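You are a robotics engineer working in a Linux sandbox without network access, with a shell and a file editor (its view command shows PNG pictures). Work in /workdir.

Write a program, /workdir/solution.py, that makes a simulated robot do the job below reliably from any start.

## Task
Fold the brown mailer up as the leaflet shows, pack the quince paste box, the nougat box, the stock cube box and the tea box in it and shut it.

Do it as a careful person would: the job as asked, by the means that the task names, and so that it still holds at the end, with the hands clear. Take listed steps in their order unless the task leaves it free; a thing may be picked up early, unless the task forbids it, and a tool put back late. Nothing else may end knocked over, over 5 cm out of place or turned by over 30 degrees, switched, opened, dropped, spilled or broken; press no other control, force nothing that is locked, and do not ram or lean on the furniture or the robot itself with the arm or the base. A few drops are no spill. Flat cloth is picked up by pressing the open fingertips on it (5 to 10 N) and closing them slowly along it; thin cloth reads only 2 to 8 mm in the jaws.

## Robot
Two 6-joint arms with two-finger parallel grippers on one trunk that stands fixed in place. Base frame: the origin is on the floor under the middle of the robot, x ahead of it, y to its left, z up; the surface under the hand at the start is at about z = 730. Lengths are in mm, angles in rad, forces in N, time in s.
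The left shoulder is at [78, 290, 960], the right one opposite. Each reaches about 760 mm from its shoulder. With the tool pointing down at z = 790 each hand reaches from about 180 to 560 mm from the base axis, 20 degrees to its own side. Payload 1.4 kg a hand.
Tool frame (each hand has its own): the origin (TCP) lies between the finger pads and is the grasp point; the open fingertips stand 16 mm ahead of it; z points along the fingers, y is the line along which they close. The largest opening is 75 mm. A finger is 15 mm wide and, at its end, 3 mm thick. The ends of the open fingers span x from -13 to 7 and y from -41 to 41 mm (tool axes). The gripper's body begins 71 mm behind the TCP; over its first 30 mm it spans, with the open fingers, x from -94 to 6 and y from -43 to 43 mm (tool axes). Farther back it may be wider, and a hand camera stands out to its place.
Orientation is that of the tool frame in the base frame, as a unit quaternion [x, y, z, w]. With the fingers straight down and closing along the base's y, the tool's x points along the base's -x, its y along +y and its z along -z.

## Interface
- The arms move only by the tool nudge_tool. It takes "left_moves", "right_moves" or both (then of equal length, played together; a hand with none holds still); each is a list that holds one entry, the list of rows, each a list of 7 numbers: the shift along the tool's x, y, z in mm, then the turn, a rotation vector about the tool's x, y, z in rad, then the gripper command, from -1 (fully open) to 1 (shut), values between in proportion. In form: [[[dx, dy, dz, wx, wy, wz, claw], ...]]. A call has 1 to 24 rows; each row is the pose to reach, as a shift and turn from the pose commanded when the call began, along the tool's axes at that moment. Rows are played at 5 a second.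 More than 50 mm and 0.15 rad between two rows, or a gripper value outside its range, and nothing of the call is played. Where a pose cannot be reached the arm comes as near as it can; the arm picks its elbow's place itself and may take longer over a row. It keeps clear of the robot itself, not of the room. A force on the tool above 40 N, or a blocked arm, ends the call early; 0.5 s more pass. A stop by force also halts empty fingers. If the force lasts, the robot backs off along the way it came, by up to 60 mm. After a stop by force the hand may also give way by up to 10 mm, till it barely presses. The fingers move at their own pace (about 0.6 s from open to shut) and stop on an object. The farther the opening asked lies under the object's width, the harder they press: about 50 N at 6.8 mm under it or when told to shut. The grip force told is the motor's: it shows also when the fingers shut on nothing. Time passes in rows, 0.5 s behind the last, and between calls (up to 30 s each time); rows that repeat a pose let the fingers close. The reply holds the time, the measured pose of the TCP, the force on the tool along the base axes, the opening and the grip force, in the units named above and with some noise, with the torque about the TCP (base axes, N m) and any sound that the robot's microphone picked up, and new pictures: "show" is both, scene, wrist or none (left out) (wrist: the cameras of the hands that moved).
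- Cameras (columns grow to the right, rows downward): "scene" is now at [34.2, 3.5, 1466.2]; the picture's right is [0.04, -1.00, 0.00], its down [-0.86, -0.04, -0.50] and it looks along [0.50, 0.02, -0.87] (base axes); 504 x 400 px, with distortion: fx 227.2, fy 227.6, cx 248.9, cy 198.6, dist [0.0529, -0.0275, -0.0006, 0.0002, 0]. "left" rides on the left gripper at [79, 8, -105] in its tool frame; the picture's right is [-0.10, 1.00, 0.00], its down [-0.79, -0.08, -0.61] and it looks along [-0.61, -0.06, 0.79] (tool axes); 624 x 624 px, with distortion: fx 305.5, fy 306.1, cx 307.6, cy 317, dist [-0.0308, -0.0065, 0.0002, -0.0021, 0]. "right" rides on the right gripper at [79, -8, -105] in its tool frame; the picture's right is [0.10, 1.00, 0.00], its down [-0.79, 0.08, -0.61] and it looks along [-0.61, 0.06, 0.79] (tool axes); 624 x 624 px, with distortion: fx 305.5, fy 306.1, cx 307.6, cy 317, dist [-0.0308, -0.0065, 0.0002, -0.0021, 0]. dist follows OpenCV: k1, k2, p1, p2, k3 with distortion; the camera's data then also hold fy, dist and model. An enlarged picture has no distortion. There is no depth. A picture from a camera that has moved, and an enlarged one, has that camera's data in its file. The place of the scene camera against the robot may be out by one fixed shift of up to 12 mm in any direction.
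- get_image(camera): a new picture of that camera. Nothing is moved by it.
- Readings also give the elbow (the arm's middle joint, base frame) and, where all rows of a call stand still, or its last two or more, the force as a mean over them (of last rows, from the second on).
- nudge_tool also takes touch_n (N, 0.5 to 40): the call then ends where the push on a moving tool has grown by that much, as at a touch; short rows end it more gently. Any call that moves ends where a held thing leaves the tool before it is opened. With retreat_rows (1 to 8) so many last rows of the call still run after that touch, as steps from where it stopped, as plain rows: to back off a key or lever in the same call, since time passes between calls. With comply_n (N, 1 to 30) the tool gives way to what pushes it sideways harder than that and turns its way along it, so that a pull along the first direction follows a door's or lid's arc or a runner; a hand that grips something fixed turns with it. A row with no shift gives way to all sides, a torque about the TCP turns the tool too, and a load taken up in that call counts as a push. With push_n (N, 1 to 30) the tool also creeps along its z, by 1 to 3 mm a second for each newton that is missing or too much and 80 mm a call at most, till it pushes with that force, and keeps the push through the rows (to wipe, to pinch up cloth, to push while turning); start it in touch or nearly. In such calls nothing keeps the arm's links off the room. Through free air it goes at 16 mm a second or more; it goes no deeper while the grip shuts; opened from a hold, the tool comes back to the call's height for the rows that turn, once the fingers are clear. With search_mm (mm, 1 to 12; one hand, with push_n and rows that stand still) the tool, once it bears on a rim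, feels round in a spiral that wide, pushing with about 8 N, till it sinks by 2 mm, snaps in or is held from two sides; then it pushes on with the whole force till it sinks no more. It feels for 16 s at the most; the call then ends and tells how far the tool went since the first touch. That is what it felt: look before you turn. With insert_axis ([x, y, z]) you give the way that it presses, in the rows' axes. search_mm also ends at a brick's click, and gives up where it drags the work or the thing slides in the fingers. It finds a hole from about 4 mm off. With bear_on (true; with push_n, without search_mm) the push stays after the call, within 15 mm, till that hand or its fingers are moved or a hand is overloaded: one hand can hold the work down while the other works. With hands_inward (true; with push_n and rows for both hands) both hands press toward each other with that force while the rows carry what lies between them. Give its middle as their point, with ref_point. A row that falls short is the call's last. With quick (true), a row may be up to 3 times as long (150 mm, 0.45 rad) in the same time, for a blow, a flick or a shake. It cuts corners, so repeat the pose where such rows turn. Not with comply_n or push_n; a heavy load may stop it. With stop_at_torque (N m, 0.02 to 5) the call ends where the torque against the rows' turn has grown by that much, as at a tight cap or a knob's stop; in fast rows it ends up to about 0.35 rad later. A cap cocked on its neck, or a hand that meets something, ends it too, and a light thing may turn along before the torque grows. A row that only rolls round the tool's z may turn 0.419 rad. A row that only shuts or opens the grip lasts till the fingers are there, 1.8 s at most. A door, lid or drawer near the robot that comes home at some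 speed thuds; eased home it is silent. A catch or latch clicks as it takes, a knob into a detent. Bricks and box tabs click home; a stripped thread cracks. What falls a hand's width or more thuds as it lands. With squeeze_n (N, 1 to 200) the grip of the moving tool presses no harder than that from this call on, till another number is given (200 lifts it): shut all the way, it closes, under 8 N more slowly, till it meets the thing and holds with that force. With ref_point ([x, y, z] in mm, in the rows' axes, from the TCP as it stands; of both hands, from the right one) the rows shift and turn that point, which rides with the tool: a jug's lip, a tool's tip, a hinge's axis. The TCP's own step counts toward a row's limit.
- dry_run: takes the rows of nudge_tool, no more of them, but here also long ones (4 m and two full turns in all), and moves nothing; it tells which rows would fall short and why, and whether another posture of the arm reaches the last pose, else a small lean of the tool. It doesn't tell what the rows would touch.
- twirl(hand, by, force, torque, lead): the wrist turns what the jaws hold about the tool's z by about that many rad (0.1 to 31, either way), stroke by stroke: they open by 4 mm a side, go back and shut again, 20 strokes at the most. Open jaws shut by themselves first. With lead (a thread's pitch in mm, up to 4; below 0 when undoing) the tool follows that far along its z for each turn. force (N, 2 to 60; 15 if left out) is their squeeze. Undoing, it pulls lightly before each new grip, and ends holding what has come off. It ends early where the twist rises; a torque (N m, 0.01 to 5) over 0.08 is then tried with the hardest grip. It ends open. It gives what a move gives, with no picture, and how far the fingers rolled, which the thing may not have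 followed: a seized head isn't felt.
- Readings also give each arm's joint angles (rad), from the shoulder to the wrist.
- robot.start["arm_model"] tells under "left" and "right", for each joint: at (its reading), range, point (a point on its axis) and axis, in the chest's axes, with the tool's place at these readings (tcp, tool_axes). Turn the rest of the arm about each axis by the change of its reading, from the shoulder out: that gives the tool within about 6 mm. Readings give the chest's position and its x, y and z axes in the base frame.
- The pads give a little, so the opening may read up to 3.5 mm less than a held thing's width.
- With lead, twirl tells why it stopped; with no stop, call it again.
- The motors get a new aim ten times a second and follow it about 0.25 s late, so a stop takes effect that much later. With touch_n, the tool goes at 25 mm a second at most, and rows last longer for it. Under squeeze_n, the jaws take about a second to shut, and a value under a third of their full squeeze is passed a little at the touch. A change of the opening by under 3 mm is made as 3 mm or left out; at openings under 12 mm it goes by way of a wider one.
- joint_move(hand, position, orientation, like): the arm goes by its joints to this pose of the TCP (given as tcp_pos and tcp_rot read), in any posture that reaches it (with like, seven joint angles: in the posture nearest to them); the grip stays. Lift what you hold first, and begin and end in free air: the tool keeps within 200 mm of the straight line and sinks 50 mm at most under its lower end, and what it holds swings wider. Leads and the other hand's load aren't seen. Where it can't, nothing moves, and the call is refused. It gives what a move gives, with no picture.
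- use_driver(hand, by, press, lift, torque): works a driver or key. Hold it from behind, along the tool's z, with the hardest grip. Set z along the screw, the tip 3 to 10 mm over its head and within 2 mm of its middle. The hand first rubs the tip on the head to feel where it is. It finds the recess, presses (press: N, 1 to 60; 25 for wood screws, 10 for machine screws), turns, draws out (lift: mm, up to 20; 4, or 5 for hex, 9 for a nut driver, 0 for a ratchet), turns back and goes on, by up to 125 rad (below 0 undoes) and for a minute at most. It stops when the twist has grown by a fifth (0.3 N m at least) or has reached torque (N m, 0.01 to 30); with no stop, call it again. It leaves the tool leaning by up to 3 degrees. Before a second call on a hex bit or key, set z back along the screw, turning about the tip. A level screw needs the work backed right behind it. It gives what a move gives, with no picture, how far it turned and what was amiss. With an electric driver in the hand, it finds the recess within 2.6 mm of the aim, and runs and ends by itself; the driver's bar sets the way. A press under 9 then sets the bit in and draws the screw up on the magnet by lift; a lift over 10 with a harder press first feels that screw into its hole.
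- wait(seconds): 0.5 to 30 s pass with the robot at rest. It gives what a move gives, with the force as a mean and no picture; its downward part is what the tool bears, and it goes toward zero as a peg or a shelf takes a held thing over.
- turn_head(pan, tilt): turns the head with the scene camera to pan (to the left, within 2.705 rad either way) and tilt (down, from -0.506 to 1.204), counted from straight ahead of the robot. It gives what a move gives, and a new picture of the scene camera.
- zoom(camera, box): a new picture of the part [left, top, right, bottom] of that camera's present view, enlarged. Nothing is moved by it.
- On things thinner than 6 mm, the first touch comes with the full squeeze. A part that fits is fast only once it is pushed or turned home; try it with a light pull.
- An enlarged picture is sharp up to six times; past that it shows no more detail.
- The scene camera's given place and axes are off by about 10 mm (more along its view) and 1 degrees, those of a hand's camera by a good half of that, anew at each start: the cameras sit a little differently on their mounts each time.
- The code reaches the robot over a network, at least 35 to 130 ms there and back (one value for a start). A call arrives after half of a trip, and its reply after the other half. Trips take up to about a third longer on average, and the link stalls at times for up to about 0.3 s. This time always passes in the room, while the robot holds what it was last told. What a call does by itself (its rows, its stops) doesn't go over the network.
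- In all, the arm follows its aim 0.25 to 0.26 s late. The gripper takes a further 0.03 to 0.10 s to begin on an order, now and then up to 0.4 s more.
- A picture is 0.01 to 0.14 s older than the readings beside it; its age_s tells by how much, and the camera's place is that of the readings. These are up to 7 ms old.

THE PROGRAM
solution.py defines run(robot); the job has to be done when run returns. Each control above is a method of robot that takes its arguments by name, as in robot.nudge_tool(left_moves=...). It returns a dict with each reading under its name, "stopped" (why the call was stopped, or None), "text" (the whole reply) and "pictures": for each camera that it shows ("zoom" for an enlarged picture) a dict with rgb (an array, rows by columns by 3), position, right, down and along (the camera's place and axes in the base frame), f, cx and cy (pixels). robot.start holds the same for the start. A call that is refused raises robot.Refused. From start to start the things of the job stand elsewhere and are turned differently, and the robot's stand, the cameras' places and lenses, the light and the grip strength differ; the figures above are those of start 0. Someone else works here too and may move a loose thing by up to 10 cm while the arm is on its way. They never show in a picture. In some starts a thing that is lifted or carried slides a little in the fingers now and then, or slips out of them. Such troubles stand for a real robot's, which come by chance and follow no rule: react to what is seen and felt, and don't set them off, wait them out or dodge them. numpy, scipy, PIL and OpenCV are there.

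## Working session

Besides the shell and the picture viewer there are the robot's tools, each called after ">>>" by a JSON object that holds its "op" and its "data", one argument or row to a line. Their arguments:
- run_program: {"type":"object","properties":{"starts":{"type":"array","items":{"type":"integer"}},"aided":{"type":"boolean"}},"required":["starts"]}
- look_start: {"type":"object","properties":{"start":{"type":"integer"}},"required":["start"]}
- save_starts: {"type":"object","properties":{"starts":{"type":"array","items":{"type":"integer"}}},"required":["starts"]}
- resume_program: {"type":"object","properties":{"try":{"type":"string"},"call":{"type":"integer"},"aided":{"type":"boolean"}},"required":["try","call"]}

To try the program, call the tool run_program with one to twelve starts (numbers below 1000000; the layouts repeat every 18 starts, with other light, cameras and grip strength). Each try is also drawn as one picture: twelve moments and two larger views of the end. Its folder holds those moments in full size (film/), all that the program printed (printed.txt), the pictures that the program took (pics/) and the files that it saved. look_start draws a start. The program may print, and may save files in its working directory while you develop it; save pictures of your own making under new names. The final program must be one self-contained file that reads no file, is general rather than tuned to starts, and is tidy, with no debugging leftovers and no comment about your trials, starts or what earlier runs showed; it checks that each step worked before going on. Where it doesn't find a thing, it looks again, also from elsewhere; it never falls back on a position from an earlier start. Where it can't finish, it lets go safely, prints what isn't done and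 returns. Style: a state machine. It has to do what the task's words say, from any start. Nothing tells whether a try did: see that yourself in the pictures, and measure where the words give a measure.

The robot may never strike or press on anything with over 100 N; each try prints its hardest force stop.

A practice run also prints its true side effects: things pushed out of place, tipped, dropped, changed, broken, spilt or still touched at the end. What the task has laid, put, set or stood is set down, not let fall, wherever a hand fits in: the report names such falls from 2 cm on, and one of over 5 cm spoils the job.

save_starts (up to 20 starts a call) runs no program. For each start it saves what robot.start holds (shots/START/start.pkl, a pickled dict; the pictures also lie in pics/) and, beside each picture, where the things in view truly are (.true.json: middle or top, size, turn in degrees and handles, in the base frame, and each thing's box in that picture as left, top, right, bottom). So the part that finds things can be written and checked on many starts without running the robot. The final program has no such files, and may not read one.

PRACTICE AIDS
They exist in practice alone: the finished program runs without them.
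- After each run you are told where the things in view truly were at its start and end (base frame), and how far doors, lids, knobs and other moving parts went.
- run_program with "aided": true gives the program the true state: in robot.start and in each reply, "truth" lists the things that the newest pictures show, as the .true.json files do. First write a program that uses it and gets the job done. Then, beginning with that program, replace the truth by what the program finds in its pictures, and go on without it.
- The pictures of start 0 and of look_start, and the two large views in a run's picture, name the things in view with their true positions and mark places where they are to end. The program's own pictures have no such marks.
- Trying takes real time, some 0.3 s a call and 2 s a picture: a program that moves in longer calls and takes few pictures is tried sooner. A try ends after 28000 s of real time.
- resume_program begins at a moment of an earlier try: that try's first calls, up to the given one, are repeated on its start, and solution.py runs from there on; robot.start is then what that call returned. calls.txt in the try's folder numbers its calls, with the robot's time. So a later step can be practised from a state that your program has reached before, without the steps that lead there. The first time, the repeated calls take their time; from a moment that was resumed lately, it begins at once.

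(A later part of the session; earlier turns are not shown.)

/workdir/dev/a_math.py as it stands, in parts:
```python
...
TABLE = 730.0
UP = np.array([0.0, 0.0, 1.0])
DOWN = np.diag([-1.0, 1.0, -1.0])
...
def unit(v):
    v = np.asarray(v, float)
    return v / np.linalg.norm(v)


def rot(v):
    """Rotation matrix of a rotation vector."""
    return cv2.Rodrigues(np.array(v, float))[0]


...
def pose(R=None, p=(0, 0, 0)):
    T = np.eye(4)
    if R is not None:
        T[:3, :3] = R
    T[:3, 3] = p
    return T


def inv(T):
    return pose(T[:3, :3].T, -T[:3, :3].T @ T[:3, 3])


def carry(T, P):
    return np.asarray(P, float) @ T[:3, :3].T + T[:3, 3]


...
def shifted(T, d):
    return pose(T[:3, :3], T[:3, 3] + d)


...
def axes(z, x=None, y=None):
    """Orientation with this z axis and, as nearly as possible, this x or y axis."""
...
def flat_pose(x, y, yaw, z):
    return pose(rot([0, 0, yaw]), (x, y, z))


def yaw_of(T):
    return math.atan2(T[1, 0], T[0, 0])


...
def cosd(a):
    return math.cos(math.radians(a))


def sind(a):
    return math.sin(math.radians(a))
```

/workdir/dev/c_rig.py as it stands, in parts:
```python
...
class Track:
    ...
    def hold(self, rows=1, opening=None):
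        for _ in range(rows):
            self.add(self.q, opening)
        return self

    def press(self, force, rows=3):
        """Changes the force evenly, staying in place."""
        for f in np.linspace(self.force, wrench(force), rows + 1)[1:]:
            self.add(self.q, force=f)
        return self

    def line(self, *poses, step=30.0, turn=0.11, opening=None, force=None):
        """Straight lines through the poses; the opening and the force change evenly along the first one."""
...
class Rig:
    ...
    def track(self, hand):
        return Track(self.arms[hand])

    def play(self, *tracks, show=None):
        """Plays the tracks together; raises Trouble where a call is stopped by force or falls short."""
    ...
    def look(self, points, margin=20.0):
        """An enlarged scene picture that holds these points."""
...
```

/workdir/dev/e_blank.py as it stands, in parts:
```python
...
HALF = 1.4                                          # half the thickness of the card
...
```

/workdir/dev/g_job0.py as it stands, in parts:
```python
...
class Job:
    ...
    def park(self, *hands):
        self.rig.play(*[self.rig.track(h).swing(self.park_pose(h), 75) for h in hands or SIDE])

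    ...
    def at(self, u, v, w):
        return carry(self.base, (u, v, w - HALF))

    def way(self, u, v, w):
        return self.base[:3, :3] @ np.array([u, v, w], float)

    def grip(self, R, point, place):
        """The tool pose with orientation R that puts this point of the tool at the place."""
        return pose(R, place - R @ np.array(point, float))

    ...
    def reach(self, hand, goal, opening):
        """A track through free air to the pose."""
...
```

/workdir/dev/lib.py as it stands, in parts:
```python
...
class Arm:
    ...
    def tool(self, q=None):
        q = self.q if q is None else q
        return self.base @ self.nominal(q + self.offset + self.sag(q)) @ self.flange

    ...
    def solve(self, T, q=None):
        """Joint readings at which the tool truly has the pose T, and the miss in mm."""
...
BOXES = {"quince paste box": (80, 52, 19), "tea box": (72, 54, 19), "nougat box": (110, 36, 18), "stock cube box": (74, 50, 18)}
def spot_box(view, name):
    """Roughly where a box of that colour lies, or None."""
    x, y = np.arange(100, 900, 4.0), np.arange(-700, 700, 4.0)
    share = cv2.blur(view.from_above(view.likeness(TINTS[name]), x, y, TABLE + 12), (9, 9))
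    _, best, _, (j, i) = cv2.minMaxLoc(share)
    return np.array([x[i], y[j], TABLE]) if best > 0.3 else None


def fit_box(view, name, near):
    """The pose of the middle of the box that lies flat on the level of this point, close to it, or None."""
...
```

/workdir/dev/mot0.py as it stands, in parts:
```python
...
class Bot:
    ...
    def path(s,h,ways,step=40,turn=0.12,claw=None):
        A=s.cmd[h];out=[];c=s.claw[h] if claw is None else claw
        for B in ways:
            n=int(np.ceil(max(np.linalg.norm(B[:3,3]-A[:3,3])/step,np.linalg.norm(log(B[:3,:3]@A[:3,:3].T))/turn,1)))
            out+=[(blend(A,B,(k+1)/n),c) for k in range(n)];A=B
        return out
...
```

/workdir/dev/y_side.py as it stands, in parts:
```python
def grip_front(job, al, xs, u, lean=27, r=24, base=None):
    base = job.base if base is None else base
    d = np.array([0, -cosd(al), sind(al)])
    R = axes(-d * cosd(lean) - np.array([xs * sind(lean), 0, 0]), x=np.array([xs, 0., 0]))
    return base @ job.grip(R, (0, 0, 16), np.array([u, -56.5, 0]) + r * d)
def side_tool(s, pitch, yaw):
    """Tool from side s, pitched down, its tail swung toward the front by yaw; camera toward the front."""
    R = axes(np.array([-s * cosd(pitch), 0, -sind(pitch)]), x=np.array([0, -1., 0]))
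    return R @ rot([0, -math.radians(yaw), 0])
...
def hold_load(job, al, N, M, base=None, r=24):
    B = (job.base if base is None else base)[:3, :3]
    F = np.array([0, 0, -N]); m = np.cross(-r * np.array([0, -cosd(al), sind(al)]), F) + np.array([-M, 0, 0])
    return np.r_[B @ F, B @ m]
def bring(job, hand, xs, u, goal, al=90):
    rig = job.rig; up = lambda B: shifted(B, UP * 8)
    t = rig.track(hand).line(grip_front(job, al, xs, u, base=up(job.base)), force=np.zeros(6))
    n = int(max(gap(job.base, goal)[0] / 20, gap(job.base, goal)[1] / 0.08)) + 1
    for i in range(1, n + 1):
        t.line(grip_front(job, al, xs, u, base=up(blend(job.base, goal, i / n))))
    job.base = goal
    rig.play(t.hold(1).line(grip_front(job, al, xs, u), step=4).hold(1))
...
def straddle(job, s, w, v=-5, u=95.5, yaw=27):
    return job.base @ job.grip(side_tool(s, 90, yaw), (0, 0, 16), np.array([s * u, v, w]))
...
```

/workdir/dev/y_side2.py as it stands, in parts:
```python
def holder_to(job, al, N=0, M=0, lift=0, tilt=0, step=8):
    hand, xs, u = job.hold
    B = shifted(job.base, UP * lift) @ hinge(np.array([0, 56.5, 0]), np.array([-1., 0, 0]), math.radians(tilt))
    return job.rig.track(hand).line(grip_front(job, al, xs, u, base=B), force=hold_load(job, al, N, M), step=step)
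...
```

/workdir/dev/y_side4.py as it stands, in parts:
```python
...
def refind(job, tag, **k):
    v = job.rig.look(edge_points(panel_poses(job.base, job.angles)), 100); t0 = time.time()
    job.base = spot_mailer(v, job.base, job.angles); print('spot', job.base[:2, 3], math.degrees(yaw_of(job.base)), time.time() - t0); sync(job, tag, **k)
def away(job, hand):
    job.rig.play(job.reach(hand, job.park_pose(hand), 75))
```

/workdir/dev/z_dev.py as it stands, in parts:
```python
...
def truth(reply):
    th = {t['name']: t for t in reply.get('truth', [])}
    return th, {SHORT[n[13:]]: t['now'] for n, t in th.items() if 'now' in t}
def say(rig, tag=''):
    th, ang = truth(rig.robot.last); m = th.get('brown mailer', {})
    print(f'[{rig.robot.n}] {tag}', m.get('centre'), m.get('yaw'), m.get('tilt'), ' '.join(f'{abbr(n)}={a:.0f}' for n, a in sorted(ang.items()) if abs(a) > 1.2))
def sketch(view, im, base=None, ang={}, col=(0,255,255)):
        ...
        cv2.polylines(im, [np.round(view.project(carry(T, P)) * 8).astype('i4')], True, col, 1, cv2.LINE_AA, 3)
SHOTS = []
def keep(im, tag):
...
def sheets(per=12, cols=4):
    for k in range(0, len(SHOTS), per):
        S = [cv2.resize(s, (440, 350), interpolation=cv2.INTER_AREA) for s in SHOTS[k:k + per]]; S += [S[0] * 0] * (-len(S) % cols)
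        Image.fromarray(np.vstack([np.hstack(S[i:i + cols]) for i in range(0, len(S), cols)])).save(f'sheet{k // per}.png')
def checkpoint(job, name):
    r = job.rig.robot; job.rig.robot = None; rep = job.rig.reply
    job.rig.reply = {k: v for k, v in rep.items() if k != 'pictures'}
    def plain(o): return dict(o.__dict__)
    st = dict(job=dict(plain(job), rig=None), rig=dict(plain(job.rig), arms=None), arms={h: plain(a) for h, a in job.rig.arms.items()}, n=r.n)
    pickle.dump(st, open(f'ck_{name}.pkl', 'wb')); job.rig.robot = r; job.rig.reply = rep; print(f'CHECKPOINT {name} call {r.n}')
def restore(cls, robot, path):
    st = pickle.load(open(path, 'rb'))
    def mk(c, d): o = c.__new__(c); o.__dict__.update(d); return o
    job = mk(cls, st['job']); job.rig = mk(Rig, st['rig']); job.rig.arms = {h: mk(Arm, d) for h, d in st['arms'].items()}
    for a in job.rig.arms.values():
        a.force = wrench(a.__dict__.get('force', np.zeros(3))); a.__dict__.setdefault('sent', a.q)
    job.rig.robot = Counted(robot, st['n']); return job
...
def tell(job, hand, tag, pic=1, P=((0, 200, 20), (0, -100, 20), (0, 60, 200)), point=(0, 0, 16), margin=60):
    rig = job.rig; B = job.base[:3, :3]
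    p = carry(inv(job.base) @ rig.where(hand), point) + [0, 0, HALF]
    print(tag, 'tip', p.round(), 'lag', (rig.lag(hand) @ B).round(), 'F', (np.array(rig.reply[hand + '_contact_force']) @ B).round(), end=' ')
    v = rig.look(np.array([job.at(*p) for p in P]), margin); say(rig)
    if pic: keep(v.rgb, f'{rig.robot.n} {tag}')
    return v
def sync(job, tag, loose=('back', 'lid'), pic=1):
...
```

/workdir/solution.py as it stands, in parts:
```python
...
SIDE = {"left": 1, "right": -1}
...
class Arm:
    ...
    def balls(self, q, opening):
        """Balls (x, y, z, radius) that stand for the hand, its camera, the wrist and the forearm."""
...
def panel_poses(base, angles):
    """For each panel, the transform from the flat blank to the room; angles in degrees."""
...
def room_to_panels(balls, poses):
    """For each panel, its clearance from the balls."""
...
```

>>> {"op": "resume_program", "data": {
  "try": "056_start11",
  "call": 164,
  "aided": true
}}

```text
start 11: the program ran to its end; ended at 392 s after 47 calls; force stops 0; side effects: ob box front is still touched; ob box right side is still touched; ob box right inner is still touched; picture: runs/060_start11/film.png
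truly, at the start (base frame, mm): brown mailer middle [392.0, 9.0, 731.0], turned -80.0 degrees; quince paste box middle [584.0, 423.0, 739.0], turned 153.0 degrees; brown mailer inside top [396.0, 10.0, 733.0], turned -80.0 degrees; nougat box middle [426.0, -305.0, 739.0], turned -129.0 degrees; stock cube box middle [591.0, 259.0, 739.0], turned -99.0 degrees; tea box middle [580.0, -180.0, 739.0], turned -139.0 degrees; brown mailer left inner wall middle [360.0, 197.0, 731.0], turned to 0.0 degrees (shut 90.0, open 0.0); brown mailer left wall top middle [365.0, 166.0, 731.0], turned to 0.0 degrees (shut 90.0, open 0.0); brown mailer left outer wall middle [370.0, 135.0, 731.0], turned to -0.0 degrees (shut 90.0, open 0.0); brown mailer left front ear middle [289.0, 113.0, 731.0], turned to -0.0 degrees (shut 90.0, open 0.0); brown mailer left back ear middle [454.0, 142.0, 731.0], turned to 0.0 degrees (shut 90.0, open 0.0); brown mailer right front ear middle [330.0, -123.0, 731.0], turned to -0.0 degrees (shut 90.0, open 0.0); brown mailer front wall middle [309.0, -5.0, 731.0], turned to 0.0 degrees (shut 90.0, open 0.0); brown mailer right outer wall middle [414.0, -116.0, 731.0], turned to -0.0 degrees (shut 90.0, open 0.0); brown mailer left lid wing middle [541.0, 145.0, 731.0], turned to 0.0 degrees (shut 90.0, open 0.0); brown mailer right wall top middle [419.0, -147.0, 731.0], turned to 0.0 degrees (shut 90.0, open 0.0)
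truly, at the end (base frame, mm): brown mailer middle [422.0, 9.0, 731.0], turned -96.0 degrees; brown mailer inside top [425.0, 8.0, 733.0], turned -96.0 degrees; stock cube box middle [323.0, 429.0, 739.0], turned 180.0 degrees; brown mailer right front ear middle [381.0, -83.0, 759.0], turned to 89.5 degrees (shut 90.0, open 0.0); brown mailer right outer wall middle [412.0, -89.0, 760.0], turned to 89.8 degrees (shut 90.0, open 0.0); brown mailer right inner wall middle [412.0, -83.0, 762.0], turned to 99.6 degrees (shut 90.0, open 0.0); brown mailer right wall top middle [412.0, -86.0, 789.0], turned to 80.8 degrees (shut 90.0, open 0.0); brown mailer left front ear middle [399.0, 106.0, 759.0], turned to 89.5 degrees (shut 90.0, open 0.0); brown mailer front wall middle [365.0, 14.0, 760.0], turned to 89.8 degrees (shut 90.0, open 0.0); brown mailer left inner wall middle [430.0, 100.0, 762.0], turned to 98.1 degrees (shut 90.0, open 0.0); brown mailer left outer wall middle [431.0, 107.0, 760.0], turned to 89.6 degrees (shut 90.0, open 0.0); brown mailer left wall top middle [431.0, 103.0, 789.0], turned to 81.1 degrees (shut 90.0, open 0.0); brown mailer right lid wing middle [469.0, -104.0, 844.0], turned to 1.4 degrees (shut 90.0, open 0.0); brown mailer back wall middle [478.0, 3.0, 760.0], turned to 89.2 degrees (shut 90.0, open 0.0); brown mailer lid middle [480.0, 3.0, 843.0], turned to -0.4 degrees (shut 90.0, open 0.0); brown mailer left lid wing middle [491.0, 110.0, 844.0], turned to -1.3 degrees (shut 90.0, open 0.0)
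truly, parts that move: brown mailer left inner wall turns from 90 (shut) to 0 (open) degrees: 0 at the start, 0 to 99.1 on the way, 98.1 at the end; brown mailer left wall top turns from 90 (shut) to 0 (open) degrees: 0 at the start, 0 to 81.3 on the way, 81.1 at the end; brown mailer left outer wall turns from 90 (shut) to 0 (open) degrees: -0 at the start, -0 to 89.6 on the way, 89.6 at the end; brown mailer left front ear turns from 90 (shut) to 0 (open) degrees: -0 at the start, -0 to 89.5 on the way, 89.5 at the end; brown mailer left back ear turns from 90 (shut) to 0 (open) degrees: 0 at the start, 0 to 89.5 on the way, 89.5 at the end; brown mailer right front ear turns from 90 (shut) to 0 (open) degrees: -0 at the start, -0 to 165.2 on the way, 89.5 at the end; brown mailer front wall turns from 90 (shut) to 0 (open) degrees: 0 at the start, 0 to 90.2 on the way, 89.8 at the end; brown mailer right outer wall turns from 90 (shut) to 0 (open) degrees: -0 at the start, -0 to 90.4 on the way, 89.8 at the end
Louter=90 Ltop=81 Rbe=73 Rfe=165 Rwing=2
out tip [176. -28.  80.] lag [ 2. -0.  0.] F [-1. -0. -2.] [186]  [423.0, 0.0, 732.0] -97.0 0 back=88 front=89 Lbe=90 Lfe=90 Linner=98 Louter=90 Ltop=81 Rbe=73 Rfe=87 Rwing=2
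ears fit [427.    0.5] -97.0 moved [-2.7  2.2] {'back': 89, 'lid': -1} share 0.88 [187]  [423.0, 0.0, 732.0] -97.0 0 back=88 front=89 Lbe=90 Lfe=90 Linner=98 Louter=90 Ltop=81 Rbe=73 Rfe=87 Rwing=2
CHECKPOINT ears2 call 187
outer tip [ 92. -13.  94.] lag [-3. -1.  0.] F [ 2. -1.  0.] [192]  [421.0, 8.0, 733.0] -96.0 1 back=87 front=90 Lbe=90 Lfe=90 Linner=98 Louter=90 Ltop=81 Rbe=89 Rfe=89 Rinner=5 Router=87 Rtop=6 Rwing=1
pre fit [425.2   9.2] -96.2 moved [-8.4 -2.8] {'back': 90, 'lid': -3, 'Router': 88} share 0.79 [194]  [421.0, 8.0, 732.0] -96.0 0 back=87 front=90 Lbe=90 Lfe=90 Linner=98 Louter=90 Ltop=81 Rbe=89 Rfe=89 Rinner=5 Router=87 Rtop=6 Rwing=1
CHECKPOINT outer2 call 194
inner180 tip [ 89. -15.  59.] lag [ 1. -3. -7.] F [-1.  1.  3.] [196]  [421.0, 8.0, 732.0] -96.0 0 back=88 front=90 Lbe=90 Lfe=90 Linner=98 Louter=90 Ltop=81 Rbe=89 Rfe=89 Rinner=11 Router=83 Rtop=93 Rwing=1
W36 tip [ 86. -19.  29.] lag [ 3. -7. -7.] F [-1. -1.  3.] [200]  [421.0, 8.0, 731.0] -96.0 0 back=88 front=90 Lbe=90 Lfe=90 Linner=98 Louter=90 Ltop=81 Rbe=89 Rfe=89 Rinner=46 Router=89 Rtop=98 Rwing=1
W31 tip [ 88. -18.  21.] lag [ 3. -5. -4.] F [-0. -2.  3.] [202]  [421.0, 8.0, 731.0] -96.0 0 back=88 front=90 Lbe=90 Lfe=90 Linner=98 Louter=90 Ltop=81 Rbe=89 Rfe=90 Rinner=56 Router=89 Rtop=98 Rwing=1
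W22 tip [ 89. -17.  20.] lag [-1. -4.  1.] F [-0. -2.  7.] [204]  [421.0, 8.0, 731.0] -96.0 0 back=88 front=90 Lbe=90 Lfe=90 Linner=98 Louter=90 Ltop=81 Rbe=90 Rfe=90 Rinner=65 Router=90 Rtop=95 Rwing=1
W14 tip [ 93. -16.  20.] lag [-1. -4.  3.] F [ 0. -2.  9.] [206]  [421.0, 9.0, 731.0] -96.0 0 back=88 front=90 Lbe=90 Lfe=90 Linner=98 Louter=90 Ltop=81 Rbe=90 Rfe=90 Rinner=100 Router=90 Rtop=72 Rwing=1
   <207> heard: click, click | stopped in row 2 (right hand): the held thing left the tool; the commanded pose is now the measured one
W10 tip [ 96. -15.  16.] lag [ 0. -3.  1.] F [-1. -0.  6.] [209]  [421.0, 9.0, 731.0] -96.0 0 back=89 front=90 Lbe=90 Lfe=90 Linner=98 Louter=90 Ltop=81 Rbe=90 Rfe=90 Rinner=100 Router=90 Rtop=81 Rwing=1
W7 tip [ 96. -15.  16.] lag [-1. -3.  1.] F [-2. -2.  5.] [211]  [422.0, 9.0, 731.0] -96.0 0 back=89 front=90 Lbe=90 Lfe=90 Linner=98 Louter=90 Ltop=81 Rbe=90 Rfe=90 Rinner=100 Router=90 Rtop=81 Rwing=1
CHECKPOINT squeezed2 call 211
```

```bash
cd /workdir; cut -c1-200 runs/060_start11/printed.txt | sed 's/Lbe=90 //; s/Lfe=90 //; s/Linner=98 Louter=90 Ltop=81//' | head -14
```

```text
CHECKPOINT one call 169
spot [427.6  -9.1] -92.4423138225024 0.06932377815246582
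free fit [427.2  -9.2] -92.7 moved [ 0.1 -0.4] {'back': 87, 'lid': 0, 'Rbe': -68} share 0.95 [171]  [423.0, -10.0, 731.0] -92.0 0 Ltop=81 Lwing=-1
held fit [424.5  -1.8] -98.6 moved [ 1.9 -0.3] {'back': 88, 'lid': 0} share 0.93 [177]  [420.0, -3.0, 732.0] -98.0 1 back=88 front=90  Lwing=-1 Rbe=-67
ear1 tip [73. 42. 22.] lag [11.  5. -4.] F [ 3. -3.  1.] [180]  [424.0, 0.0, 732.0] -96.0 0 back=88 front=89  Rbe=144 Rwing=2
out tip [177.  29.  80.] lag [ 4.  1. -0.] F [-1. -1. -2.] [182]  [424.0, 0.0, 732.0] -96.0 0 back=88 front=89  Rbe=73 Rwing=2
ear-1 tip [ 67. -29.  25.] lag [ 3.  3. -0.] F [ 1.  4. -0.] [184]  [423.0, 0.0, 732.0] -96.0 0 back=88 front=89  Rbe=73 Rfe=165 Rwing=2
out tip [176. -28.  80.] lag [ 2. -0.  0.] F [-1. -0. -2.] [186]  [423.0, 0.0, 732.0] -97.0 0 back=88 front=89  Rbe=73 Rfe=87 Rwing=2
ears fit [427.    0.5] -97.0 moved [-2.7  2.2] {'back': 89, 'lid': -1} share 0.88 [187]  [423.0, 0.0, 732.0] -97.0 0 back=88 front=89  Rbe=73 Rfe=87 Rwing=2
CHECKPOINT ears2 call 187
outer tip [ 92. -13.  94.] lag [-3. -1.  0.] F [ 2. -1.  0.] [192]  [421.0, 8.0, 733.0] -96.0 1 back=87 front=90  Rbe=89 Rfe=89 Rinner=5 Router=87 Rtop=6 Rwing
pre fit [425.2   9.2] -96.2 moved [-8.4 -2.8] {'back': 90, 'lid': -3, 'Router': 88} share 0.79 [194]  [421.0, 8.0, 732.0] -96.0 0 back=87 front=90  Rbe=89 Rfe=
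CHECKPOINT outer2 call 194
inner180 tip [ 89. -15.  59.] lag [ 1. -3. -7.] F [-1.  1.  3.] [196]  [421.0, 8.0, 732.0] -96.0 0 back=88 front=90  Rbe=89 Rfe=89 Rinner=11 Router=83 Rtop=93 
```

```bash
cd /workdir/dev; cat > y_pack.py <<'EOF'
def box_grasp(name, tilt, depth):
    """Tool pose in the box's frame: closing across it, camera toward -x, tail leaning that way by tilt."""
    R = rot([0, -math.radians(tilt), 0]) @ DOWN
    top = BOXES[name][2] / 2
    return pose(R, np.array([4 * sind(tilt), 0, top - depth + 6 * abs(sind(tilt))]) - R[:, 2] * 16)
PLACES = {'quince paste box': ('left', -33, 4, 0, 90, 32, 15), 'tea box': ('right', 33, 4, 0, 90, 32, 15),
          'stock cube box': ('left', 0, -8, 19, 0, 10, 10), 'nougat box': ('right', 0, -21, 19, 180, 10, 9)}
def boxes_now(job):
    th, _ = truth(job.rig.robot.last)
    print({n[:5]: (carry(inv(job.base), np.array(t['centre']) + [4, 0, 0]).round().tolist(), round(t['yaw'] - math.degrees(yaw_of(job.base))), t['tilt']) for n, t in th.items() if n in BOXES})
def pack(job, name):
    rig = job.rig; hand, u, v, w, yaw, tilt, depth = PLACES[name]; arm = rig.arms[hand]; width = BOXES[name][1]
    near = spot_box(job.wide, name); box = fit_box(rig.look(near, 75), name, near)
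    G = box_grasp(name, tilt, depth)
    A = min((box @ flat_pose(0, 0, a, 0) @ G for a in (0, np.pi)), key=lambda T: arm.solve(T)[1])
    rig.play(job.reach(hand, shifted(A, UP * 45), 75).line(A, step=12).hold(1).hold(4, width - 6))
    print(name, rig.reply[hand + '_gripper_width'], rig.reply[hand + '_finger_force'])
    B = job.base @ flat_pose(u, v, math.radians(yaw), HALF + w + BOXES[name][2] / 2) @ G
    rig.play(rig.track(hand).line(shifted(A, UP * 90), step=20))
    rig.play(job.reach(hand, shifted(B, UP * (80 - w)), width - 6).line(shifted(B, UP * 12), step=12).hold(1).line(B, step=4).hold(2)); tell(job, hand, name[:5], 0, BOX)
    rig.play(rig.track(hand).hold(3, width + 5))
    if name == 'stock cube box':
        def P(v, roll, W):
            R = job.base[:3, :3] @ rot([math.radians(roll), 0, 0]) @ job.base[:3, :3].T @ B[:3, :3]
            k = -np.sign(R[:, 1] @ job.way(0, 1, 0))
            return job.grip(R, (0, k * W / 2, 16), job.at(0, v, 2.8 + 19 + 11))
        t = rig.track(hand).line(P(-35, 13, 55), step=5)
        for v in np.arange(-30, 7, 6): t.line(P(v, np.interp(v, (-35, 0), (13, 25)), 55))
        rig.play(t.hold(2)); tell(job, hand, 'pushed', 1, BOX)
        rig.play(rig.track(hand).line(P(-2, 25, 55), step=5)); B = arm.tool()
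        rig.play(rig.track(hand).line(shifted(B, job.way(0, -20, 70)), step=12))
    else:
        rig.play(rig.track(hand).line(shifted(B, UP * (75 - w)), step=12))
    away(job, hand); sync(job, name[:5]); boxes_now(job)
EOF
cat > x32.py <<'EOF'
def run(robot):
    global BOX
    job = restore(Job, robot, '/workdir/runs/060_start11/ck_squeezed2.pkl'); rig = job.rig
    BOX = ((-120, -60, 0), (120, -60, 0), (120, 60, 0), (-120, 60, 0), (0, 60, 150))
    try:
        rig.play(rig.track('right').press((0,0,0)).hold(3, 40).line(straddle(job, 1, 100, -12)))
        job.angles.update({'front': 88, 'back': 89, 'right outer': 90, 'right top': 81, 'right inner': 99, 'right front ear': 90, 'right back ear': 90})
        away(job, 'right')
        bring(job, 'left', -1, job.hold[2], flat_pose(410, 0, -np.pi / 2, TABLE + HALF), 90)
        rig.play(holder_to(job, 89).hold(3, 30).line(grip_front(job, 89, -1, job.hold[2], r=90))); away(job, 'left')
        refind(job, 'free', loose=('lid',))
        checkpoint(job, 'two')
        job.wide = rig.look([(150, -650, TABLE), (150, 650, TABLE), (800, -650, TABLE), (800, 650, TABLE)])
        for name in PLACES: pack(job, name)
        job.wide = None
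        checkpoint(job, 'packed')
    finally:
        sheets()
EOF
sed -i "s/if abs(a) > 1.2))/if abs(a) > 1.2 and not any(k in n for k in HIDE)))/; s/^SHOTS = \[\]/SHOTS = []; HIDE = []/" z_dev.py
sed -i "s/    try:/    HIDE.extend(['ear', 'inner', 'outer', 'top'])\n    try:/" x32.py
sh build.sh g_job0.py z_dev.py y_roll.py y_side.py y_prop.py y_side2.py y_side3.py y_side4.py y_pack.py x32.py
```

```text
(no output)
```

>>> {"op": "resume_program", "data": {
  "try": "060_start11",
  "call": 211,
  "aided": true
}}

```text
start 11: the program ran to its end; ended at 512 s after 52 calls; force stops 0; side effects: none; picture: runs/061_start11/film.png
truly, at the start (base frame, mm): brown mailer middle [392.0, 9.0, 731.0], turned -80.0 degrees; quince paste box middle [584.0, 423.0, 739.0], turned 153.0 degrees; brown mailer inside top [396.0, 10.0, 733.0], turned -80.0 degrees; nougat box middle [426.0, -305.0, 739.0], turned -129.0 degrees; stock cube box middle [591.0, 259.0, 739.0], turned -99.0 degrees; tea box middle [580.0, -180.0, 739.0], turned -139.0 degrees; brown mailer left inner wall middle [360.0, 197.0, 731.0], turned to 0.0 degrees (shut 90.0, open 0.0); brown mailer left wall top middle [365.0, 166.0, 731.0], turned to 0.0 degrees (shut 90.0, open 0.0); brown mailer left outer wall middle [370.0, 135.0, 731.0], turned to -0.0 degrees (shut 90.0, open 0.0); brown mailer left front ear middle [289.0, 113.0, 731.0], turned to -0.0 degrees (shut 90.0, open 0.0); brown mailer left back ear middle [454.0, 142.0, 731.0], turned to 0.0 degrees (shut 90.0, open 0.0); brown mailer right front ear middle [330.0, -123.0, 731.0], turned to -0.0 degrees (shut 90.0, open 0.0); brown mailer front wall middle [309.0, -5.0, 731.0], turned to 0.0 degrees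 (shut 90.0, open 0.0); brown mailer right outer wall middle [414.0, -116.0, 731.0], turned to -0.0 degrees (shut 90.0, open 0.0); brown mailer left lid wing middle [541.0, 145.0, 731.0], turned to 0.0 degrees (shut 90.0, open 0.0); brown mailer right wall top middle [419.0, -147.0, 731.0], turned to 0.0 degrees (shut 90.0, open 0.0)
truly, at the end (base frame, mm): brown mailer middle [406.0, 2.0, 731.0], turned -90.0 degrees; quince paste box middle [405.0, 36.0, 742.0], turned 180.0 degrees; brown mailer inside top [410.0, 2.0, 733.0], turned -90.0 degrees; nougat box middle [383.0, 1.0, 761.0], turned -97.0 degrees; stock cube box middle [431.0, -17.0, 761.0], turned 82.0 degrees; tea box middle [412.0, -35.0, 742.0], turned 180.0 degrees; brown mailer left lid wing middle [462.0, 110.0, 844.0], turned to -1.2 degrees (shut 90.0, open 0.0); brown mailer right lid wing middle [463.0, -106.0, 844.0], turned to 1.4 degrees (shut 90.0, open 0.0); brown mailer left wall top middle [405.0, 97.0, 789.0], turned to 81.1 degrees (shut 90.0, open 0.0); brown mailer left front ear middle [374.0, 97.0, 758.0], turned to 89.5 degrees (shut 90.0, open 0.0); brown mailer right wall top middle [406.0, -93.0, 789.0], turned to 80.9 degrees (shut 90.0, open 0.0); brown mailer left outer wall middle [405.0, 100.0, 760.0], turned to 89.6 degrees (shut 90.0, open 0.0); brown mailer left inner wall middle [405.0, 93.0, 762.0], turned to 98.1 degrees (shut 90.0, open 0.0); brown mailer right outer wall middle [406.0, -97.0, 760.0], turned to 89.6 degrees (shut 90.0, open 0.0); brown mailer right inner wall middle [406.0, -89.0, 762.0], turned to 98.3 degrees (shut 90.0, open 0.0)
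truly, parts that move: brown mailer left inner wall turns from 90 (shut) to 0 (open) degrees: 0 at the start, 0 to 99.1 on the way, 98.1 at the end; brown mailer left wall top turns from 90 (shut) to 0 (open) degrees: 0 at the start, 0 to 81.3 on the way, 81.1 at the end; brown mailer left outer wall turns from 90 (shut) to 0 (open) degrees: -0 at the start, -0 to 89.6 on the way, 89.6 at the end; brown mailer left front ear turns from 90 (shut) to 0 (open) degrees: -0 at the start, -0 to 89.5 on the way, 89.5 at the end; brown mailer left back ear turns from 90 (shut) to 0 (open) degrees: 0 at the start, 0 to 89.5 on the way, 89.5 at the end; brown mailer right front ear turns from 90 (shut) to 0 (open) degrees: -0 at the start, -0 to 165.2 on the way, 89.5 at the end; brown mailer front wall turns from 90 (shut) to 0 (open) degrees: 0 at the start, 0 to 90.5 on the way, 90.4 at the end; brown mailer right outer wall turns from 90 (shut) to 0 (open) degrees: -0 at the start, -0 to 90.4 on the way, 89.6 at the end
spot [405.5   4.8] -90.0 0.062347412109375
free fit [408.8   3. ] -90.1 moved [1.7 3.3] {'lid': 1} share 0.95 [218]  [405.0, 2.0, 731.0] -89.0 0 Rwing=1
CHECKPOINT two call 218
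quince paste box 51.7 31.5
quinc tip [-35.   1.  11.] lag [-2. -5.  1.] F [-0. -2.  4.] [225]  [406.0, 2.0, 731.0] -90.0 0 back=89 front=90
quinc fit [409.7   2.6] -90.2 moved [0.4 0.9] {'back': 89, 'lid': 0} share 0.94 [229]  [406.0, 2.0, 731.0] -90.0 0 Rwing=1
{'quinc': ([-33.0, -1.0, 11.0], 270, 0)}
tea box 51.5 20.3
tea b tip [34.  5. 10.] lag [ 1. -1.  0.] F [ 0. -0.  2.] [235]  [406.0, 2.0, 731.0] -90.0 0 back=89 front=90 Rwing=1
tea b fit [409.7   2.7] -90.2 moved [-0.1  0. ] {'back': 89, 'lid': 0} share 0.94 [239]  [406.0, 2.0, 731.0] -90.0 0 Rwing=1
{'quinc': ([-33.0, -1.0, 11.0], 270, 0), 'tea b': ([38.0, 5.0, 11.0], 270, 0)}
stock cube box 49.3 31.9
stock tip [12.  1. 42.] lag [10.  8. 11.] F [-0. -0.  2.] [245]  [406.0, 2.0, 732.0] -90.0 0 back=89 front=90 lid=-2
   <247> the left forearm leant on something, up to 4 N
pushed tip [-1. 26. 40.] lag [-1. -4. -4.] F [-2. -3.  1.] [248]  [406.0, 2.0, 731.0] -90.0 0 back=90 front=90 lid=2
stock fit [409.8   2.7] -90.3 moved [0.  0.1] {'back': 90, 'lid': 2} share 0.95 [252]  [406.0, 2.0, 731.0] -90.0 0 Rwing=1
{'quinc': ([-33.0, -1.0, 11.0], 270, 0), 'stock': ([20.0, 24.0, 30.0], 171, 0), 'tea b': ([38.0, 5.0, 11.0], 270, 0)}
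nougat box 35.2 31.6
nouga tip [ -1. -21.  47.] lag [-0. -0. 15.] F [-0. -1.  5.] [258]  [406.0, 2.0, 731.0] -90.0 0 back=90 front=90 lid=2
nouga fit [409.8   2.8] -90.2 moved [-0.1  0. ] {'back': 90, 'lid': 1} share 0.95 [263]  [406.0, 2.0, 731.0] -90.0 0 Rwing=1
{'quinc': ([-33.0, -1.0, 11.0], 270, 0), 'nouga': ([2.0, -23.0, 30.0], -7, 0), 'stock': ([20.0, 25.0, 30.0], 172, 0), 'tea b': ([38.0, 6.0, 11.0], 270, 0)}
CHECKPOINT packed call 263
```

View /workdir/runs/061_start11/sheet0.png

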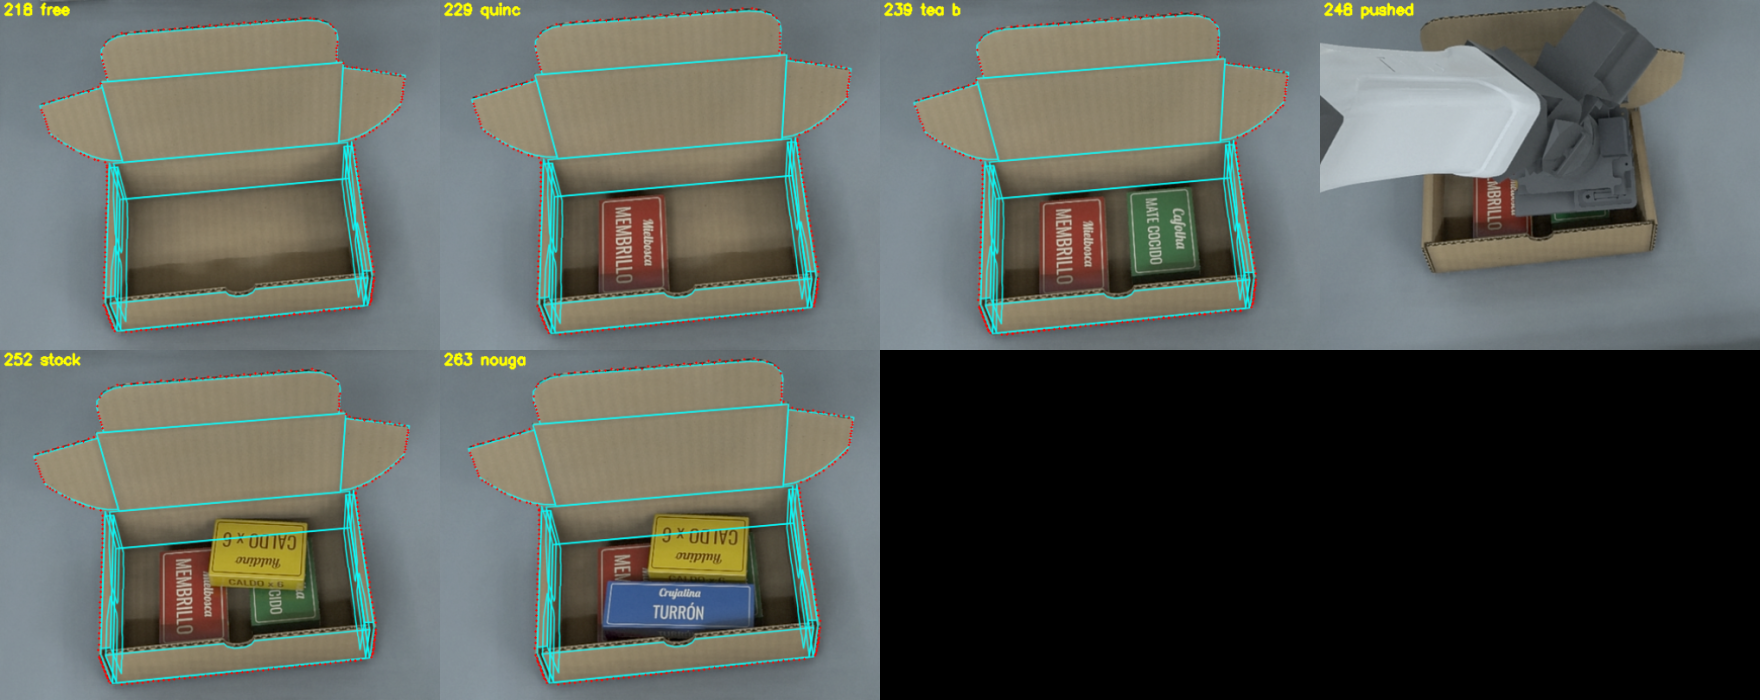

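```bash
cd /workdir/dev; cat > r9.py <<'EOF'
import sys; sys.path.insert(0,'/workdir')
from solution import *
class R: start={}; Refused=Exception
job = restore(Job, R, '/workdir/runs/061_start11/ck_two.pkl'); rig = job.rig
print(job.base[:3,3])
for name in ('stock cube box','nougat box'):
  hand, u, v, w, yaw, tilt, depth = PLACES[name]; arm = rig.arms[hand]
  for psi in (0, 15, 30):
    for tilt in (-15, 10, 30, 45):
      base = flat_pose(410, 0, math.radians(-90 + psi*SIDE[hand]), TABLE+HALF)
      B = base @ flat_pose(u, v, math.radians(yaw), HALF + w + 9) @ box_grasp(name, tilt, depth)
      q, m = arm.solve(B); b = arm.balls(q, BOXES[name][1]+5)
      rp = room_to_panels(b[-7:], panel_poses(base, job.angles)); rh = room_to_panels(b[:-7], panel_poses(base, job.angles))
      print(name[:5], psi, tilt, round(m), 'knuckle', {k: round(r) for k, r in rp.items() if r < 30}, 'hand', {k: round(r) for k, r in rh.items() if r < 10})
EOF
python3 r9.py; ls ../runs/061_start11/pics | head -30 | tr '\n' ' '
```

```text
[408.8   3.  731.4]
stock 0 -15 0 knuckle {'lid': 19, 'tuck': 15, 'right wing': 12} hand {'front': 6, 'lid': 6, 'right wing': 6}
stock 0 10 0 knuckle {'lid': 29, 'tuck': -17} hand {'front': 9, 'lid': 6}
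stock 0 30 0 knuckle {'tuck': -12} hand {'lid': 6}
stock 0 45 0 knuckle {'lid': 22, 'tuck': -19, 'left wing': 29} hand {'lid': 5}
stock 15 -15 16 knuckle {'tuck': 25} hand {'back': -1, 'lid': -8, 'right front ear': 6, 'right wing': -8, 'right outer': 4, 'right top': 1, 'right inner': 1}
stock 15 10 0 knuckle {'tuck': -4} hand {'front': 9, 'lid': 6}
stock 15 30 0 knuckle {'tuck': 2} hand {'lid': 6}
stock 15 45 0 knuckle {'tuck': -1} hand {'lid': 6}
stock 30 -15 35 knuckle {} hand {'back': 8, 'lid': 1, 'right wing': 1, 'right outer': 9, 'right top': 5, 'right inner': 5}
stock 30 10 0 knuckle {'tuck': 12} hand {'front': 9, 'lid': 7}
stock 30 30 0 knuckle {'tuck': 17} hand {'lid': 7}
stock 30 45 0 knuckle {'tuck': 15} hand {'front': 10, 'lid': 7}
nouga 0 -15 0 knuckle {'lid': 29, 'tuck': 26, 'left wing': 17} hand {'front': 2}
nouga 0 10 0 knuckle {'tuck': -6} hand {'front': 5}
nouga 0 30 0 knuckle {'tuck': -3} hand {'front': 7}
nouga 0 45 0 knuckle {'tuck': -8} hand {'front': 7}
nouga 15 -15 5 knuckle {} hand {'front': 7, 'left top': 9, 'left inner': 9}
nouga 15 10 0 knuckle {'tuck': 9} hand {'front': 4}
nouga 15 30 0 knuckle {'tuck': 13} hand {'front': 6}
nouga 15 45 0 knuckle {'tuck': 11} hand {'front': 7}
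nouga 30 -15 34 knuckle {} hand {'front': 5, 'left front ear': 10, 'left outer': 7, 'left top': 6, 'left inner': 6}
nouga 30 10 0 knuckle {'tuck': 25} hand {'front': 4}
nouga 30 30 0 knuckle {'tuck': 29} hand {'front': 5}
nouga 30 45 0 knuckle {'tuck': 28} hand {'front': 7}
262_zoom.json 262_zoom.png 269_zoom.json 269_zoom.png 270_zoom.json 270_zoom.png 271_zoom.json 271_zoom.png 272_zoom.json 272_zoom.png 277_zoom.json 277_zoom.png 282_zoom.json 282_zoom.png 283_zoom.json 283_zoom.png 288_zoom.json 288_zoom.png 293_zoom.json 293_zoom.png 294_zoom.json 294_zoom.png 299_zoom.json 299_zoom.png 303_zoom.json 303_zoom.png 307_zoom.json 307_zoom.png 308_zoom.json 308_zoom.png 
```

```bash
cd /workdir/dev; cat > y_close.py <<'EOF'
def hold_high(job, hand, r=41):
    rig = job.rig; xs = -SIDE[hand]; u = 45 * xs; G = lambda r: grip_front(job, 89, xs, u, r=r)
    rig.play(job.reach(hand, G(85), 30).line(G(r), step=12).hold(1).hold(4, 0).press(hold_load(job, 89, 10, 250, r=r)))
    print('held', rig.reply[hand + '_gripper_width'])
def let_high(job, hand):
    rig = job.rig; xs = -SIDE[hand]
    rig.play(rig.track(hand).press((0, 0, 0)).hold(3, 30).line(grip_front(job, 89, xs, 45 * xs, r=90))); away(job, hand)
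def fold_wing(job, hand, top=138):
    rig = job.rig; s = -SIDE[hand]
    def P(e, off=6.5, r=38):
        a, n = r * cosd(e) + off * sind(e), r * sind(e) - off * cosd(e)
        return job.base @ job.grip(side_tool(s, 25, np.interp(e, (0, 140), (5, 40))), (0, 0, 14), np.array([s * (87.1 + a), 57.5 - n, 115]))
    F = lambda e, f: f * job.way(-s * sind(e), -cosd(e), 0)
    A = P(0, 22)
    t = job.reach(hand, shifted(A, job.way(s * 55, 0, 25)), 0).line(A, step=15)
    for e in np.linspace(0, top, 11): t.line(P(e), force=F(e, 3 * min(1, e / 20)))
    rig.play(t.hold(1)); tell(job, hand, 'wing', 1, BOX)
    t = rig.track(hand)
    for e in (120, 100, 80, 60, 50): t.line(P(e), force=F(e, max(0, (e - 70) / 22)))
    rig.play(t.line(shifted(P(50), job.way(s * 55, 0, 25)))); job.angles[hand + ' wing'] = 70; away(job, hand); tell(job, hand, 'out', 0, BOX)
def corner(lam, tau):
    a, b = np.array([0, -sind(lam), cosd(lam)]), np.array([0, -sind(lam + tau), cosd(lam + tau)])
    C = np.array([0, 56.5, 57.3]) + 109.5 * a
    return C, a, b, np.array([0, a[2], -a[1]]), np.array([0, b[2], -b[1]])
def fold_tuck(job, hand, top=80):
    rig = job.rig; s = -SIDE[hand]
    def P(lam, tau, r=27):
        C, a, b, _, _ = corner(lam, tau)
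        R = axes(-b * cosd(27) - np.array([s * sind(27), 0, 0]), x=np.array([s, 0, 0.]))
        return job.base @ job.grip(R, (0, 0, 16), C + r * b + (s * 10, 0, 0))
    def load(lam, tau, M, N):
        C, a, b, _, _ = corner(lam, tau); F = -N * a
        return np.r_[job.way(*F), job.way(*(np.cross(-27 * b, F) + (M, 0, 0)))]
    rig.play(job.reach(hand, P(0, 0, 80), 40).line(P(0, 0), step=12).hold(1).hold(4, 0)); print('tuck', rig.reply[hand + '_gripper_width'])
    t = rig.track(hand).press(load(0, 0, 0, 3), 2)
    for tau in np.arange(8, top + 1, 8): t.line(P(0, tau), force=load(0, tau, min(250, tau * 20), 3))
    rig.play(t.hold(1)); tell(job, hand, 'tuck', 1, BOX)
    t = rig.track(hand)
    for tau in (70, 60, 50, 40): t.line(P(0, tau), force=load(0, tau, (tau - 40) * 6, (tau - 40) / 14))
    rig.play(t.hold(3, 40).line(P(0, 40, 80))); tell(job, hand, 'out', 0, BOX); job.angles['tuck'] = 40
def corner_tool(job, hand, near, far, pitch=None, u=0, lean=20):
    s = -SIDE[hand]; y = unit(far - near); W = np.linalg.norm(far - near)
    z = np.array([0, y[2], -y[1]])
    R = axes(z * cosd(lean) - np.array([s * sind(lean), 0, 0]), x=np.array([s, 0, 0.]))
    return job.base @ job.grip(R, (4, 0, 16), (near + far) / 2 + (u, 0, 0)), W
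def shut(job, hand):
    rig = job.rig
    def first(lam, tau, off=0):
        C, a, b, nl, nt = corner(lam, tau); P1 = C + 32 * b + (1.4 + off) * nt
        return corner_tool(job, hand, P1, np.array([0, C[1] + 1.4 / cosd(lam) + (C[2] - P1[2]) * math.tan(math.radians(lam)) + np.interp(tau, (60, 106), (14, 0)), P1[2]]))
    def grip(lam, tau, d2):
        C, a, b, nl, nt = corner(lam, tau)
        return corner_tool(job, hand, C + 32 * b + 1.4 * nt, C - d2 * a + 1.4 * nl)
    A, W = first(0, 40, 10)
    rig.play(job.reach(hand, shifted(A, UP * 35), W).line(A, step=10))
    for part in (((0, 42), (2, 50), (4, 58), (6, 66)), ((8, 74), (11, 82), (14, 90)), ((17, 98), (20, 106))):
        t = rig.track(hand)
        for lam, tau in part:
            T, W = first(lam, tau); f = np.interp(tau, (40, 80), (0.5, 7)); C, a, b, nl, nt = corner(lam, tau)
            t.line(T, opening=W, step=4, force=job.way(*(-f * a)))
        rig.play(t.hold(1)); tell(job, hand, f'press{tau}', 1, BOX)
    checkpoint(job, 'corner')
    for part in ((25, 30, 35, 40), (45, 50, 55), (59, 63), (66, 69, 71)):
        t = rig.track(hand)
        for lam in part:
            T, W = grip(lam, 108, np.interp(lam, (20, 60), (20, 26))); C, a, b, nl, nt = corner(lam, 106)
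            t.line(T, opening=W, step=5, force=job.way(*(-2.5 * nl - 2.5 * a)))
        rig.play(t.hold(1)); tell(job, hand, f'lid{lam}', 1, BOX); print(W, rig.reply[hand + '_gripper_width'], rig.reply[hand + '_finger_force'])
    checkpoint(job, 'entered')
    for lam, W, pitch in ((72, 50, 48), (73, 64, 54), (78, 70, 58), (84, 70, 60), (90, 70, 60)):
        C, a, b, nl, nt = corner(lam, 90); far = C - 24 * a + 1.4 * nl
        T, W = corner_tool(job, hand, far - W * np.array([0, sind(pitch), cosd(pitch)]), far)
        rig.play(rig.track(hand).line(T, opening=W, step=4, force=job.way(*(-(4 if lam < 90 else 8) * nl))).hold(1)); tell(job, hand, f'down{lam}', lam in (73, 90), BOX)
    checkpoint(job, 'down')
    rig.play(rig.track(hand).press((0, 0, 0)).line(shifted(T, UP * 15), step=4).line(shifted(T, job.way(0, -30, 100)))); tell(job, hand, 'free', 0, BOX)
EOF
cat > x33.py <<'EOF'
def run(robot):
    global BOX
    job = restore(Job, robot, '/workdir/runs/061_start11/ck_packed.pkl'); rig = job.rig
    BOX = ((-120, -60, 0), (120, -60, 0), (120, 60, 0), (-120, 60, 0), (0, 60, 150))
    HIDE.extend(['ear', 'inner', 'outer', 'top'])
    try:
        hold_high(job, 'right'); fold_wing(job, 'left'); let_high(job, 'right'); sync(job, 'wing', ('lid', 'left wing'), 0)
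        hold_high(job, 'left'); fold_wing(job, 'right'); let_high(job, 'left'); sync(job, 'wings', ('lid', 'left wing', 'right wing'))
        checkpoint(job, 'wings')
        fold_tuck(job, 'right')
        checkpoint(job, 'tuck')
        shut(job, 'right')
        job.angles.update(lid=90, tuck=90); job.park('right'); rig.robot.wait(seconds=5); tell(job, 'right', 'end', 1, BOX)
    finally:
        sheets()
EOF
cat > bd.sh <<'EOF'
sh build.sh g_job0.py z_dev.py y_roll.py y_side.py y_prop.py y_side2.py y_side3.py y_side4.py y_pack.py y_close.py "$@"
EOF
sh bd.sh x33.py
```

```text
(no output)
```

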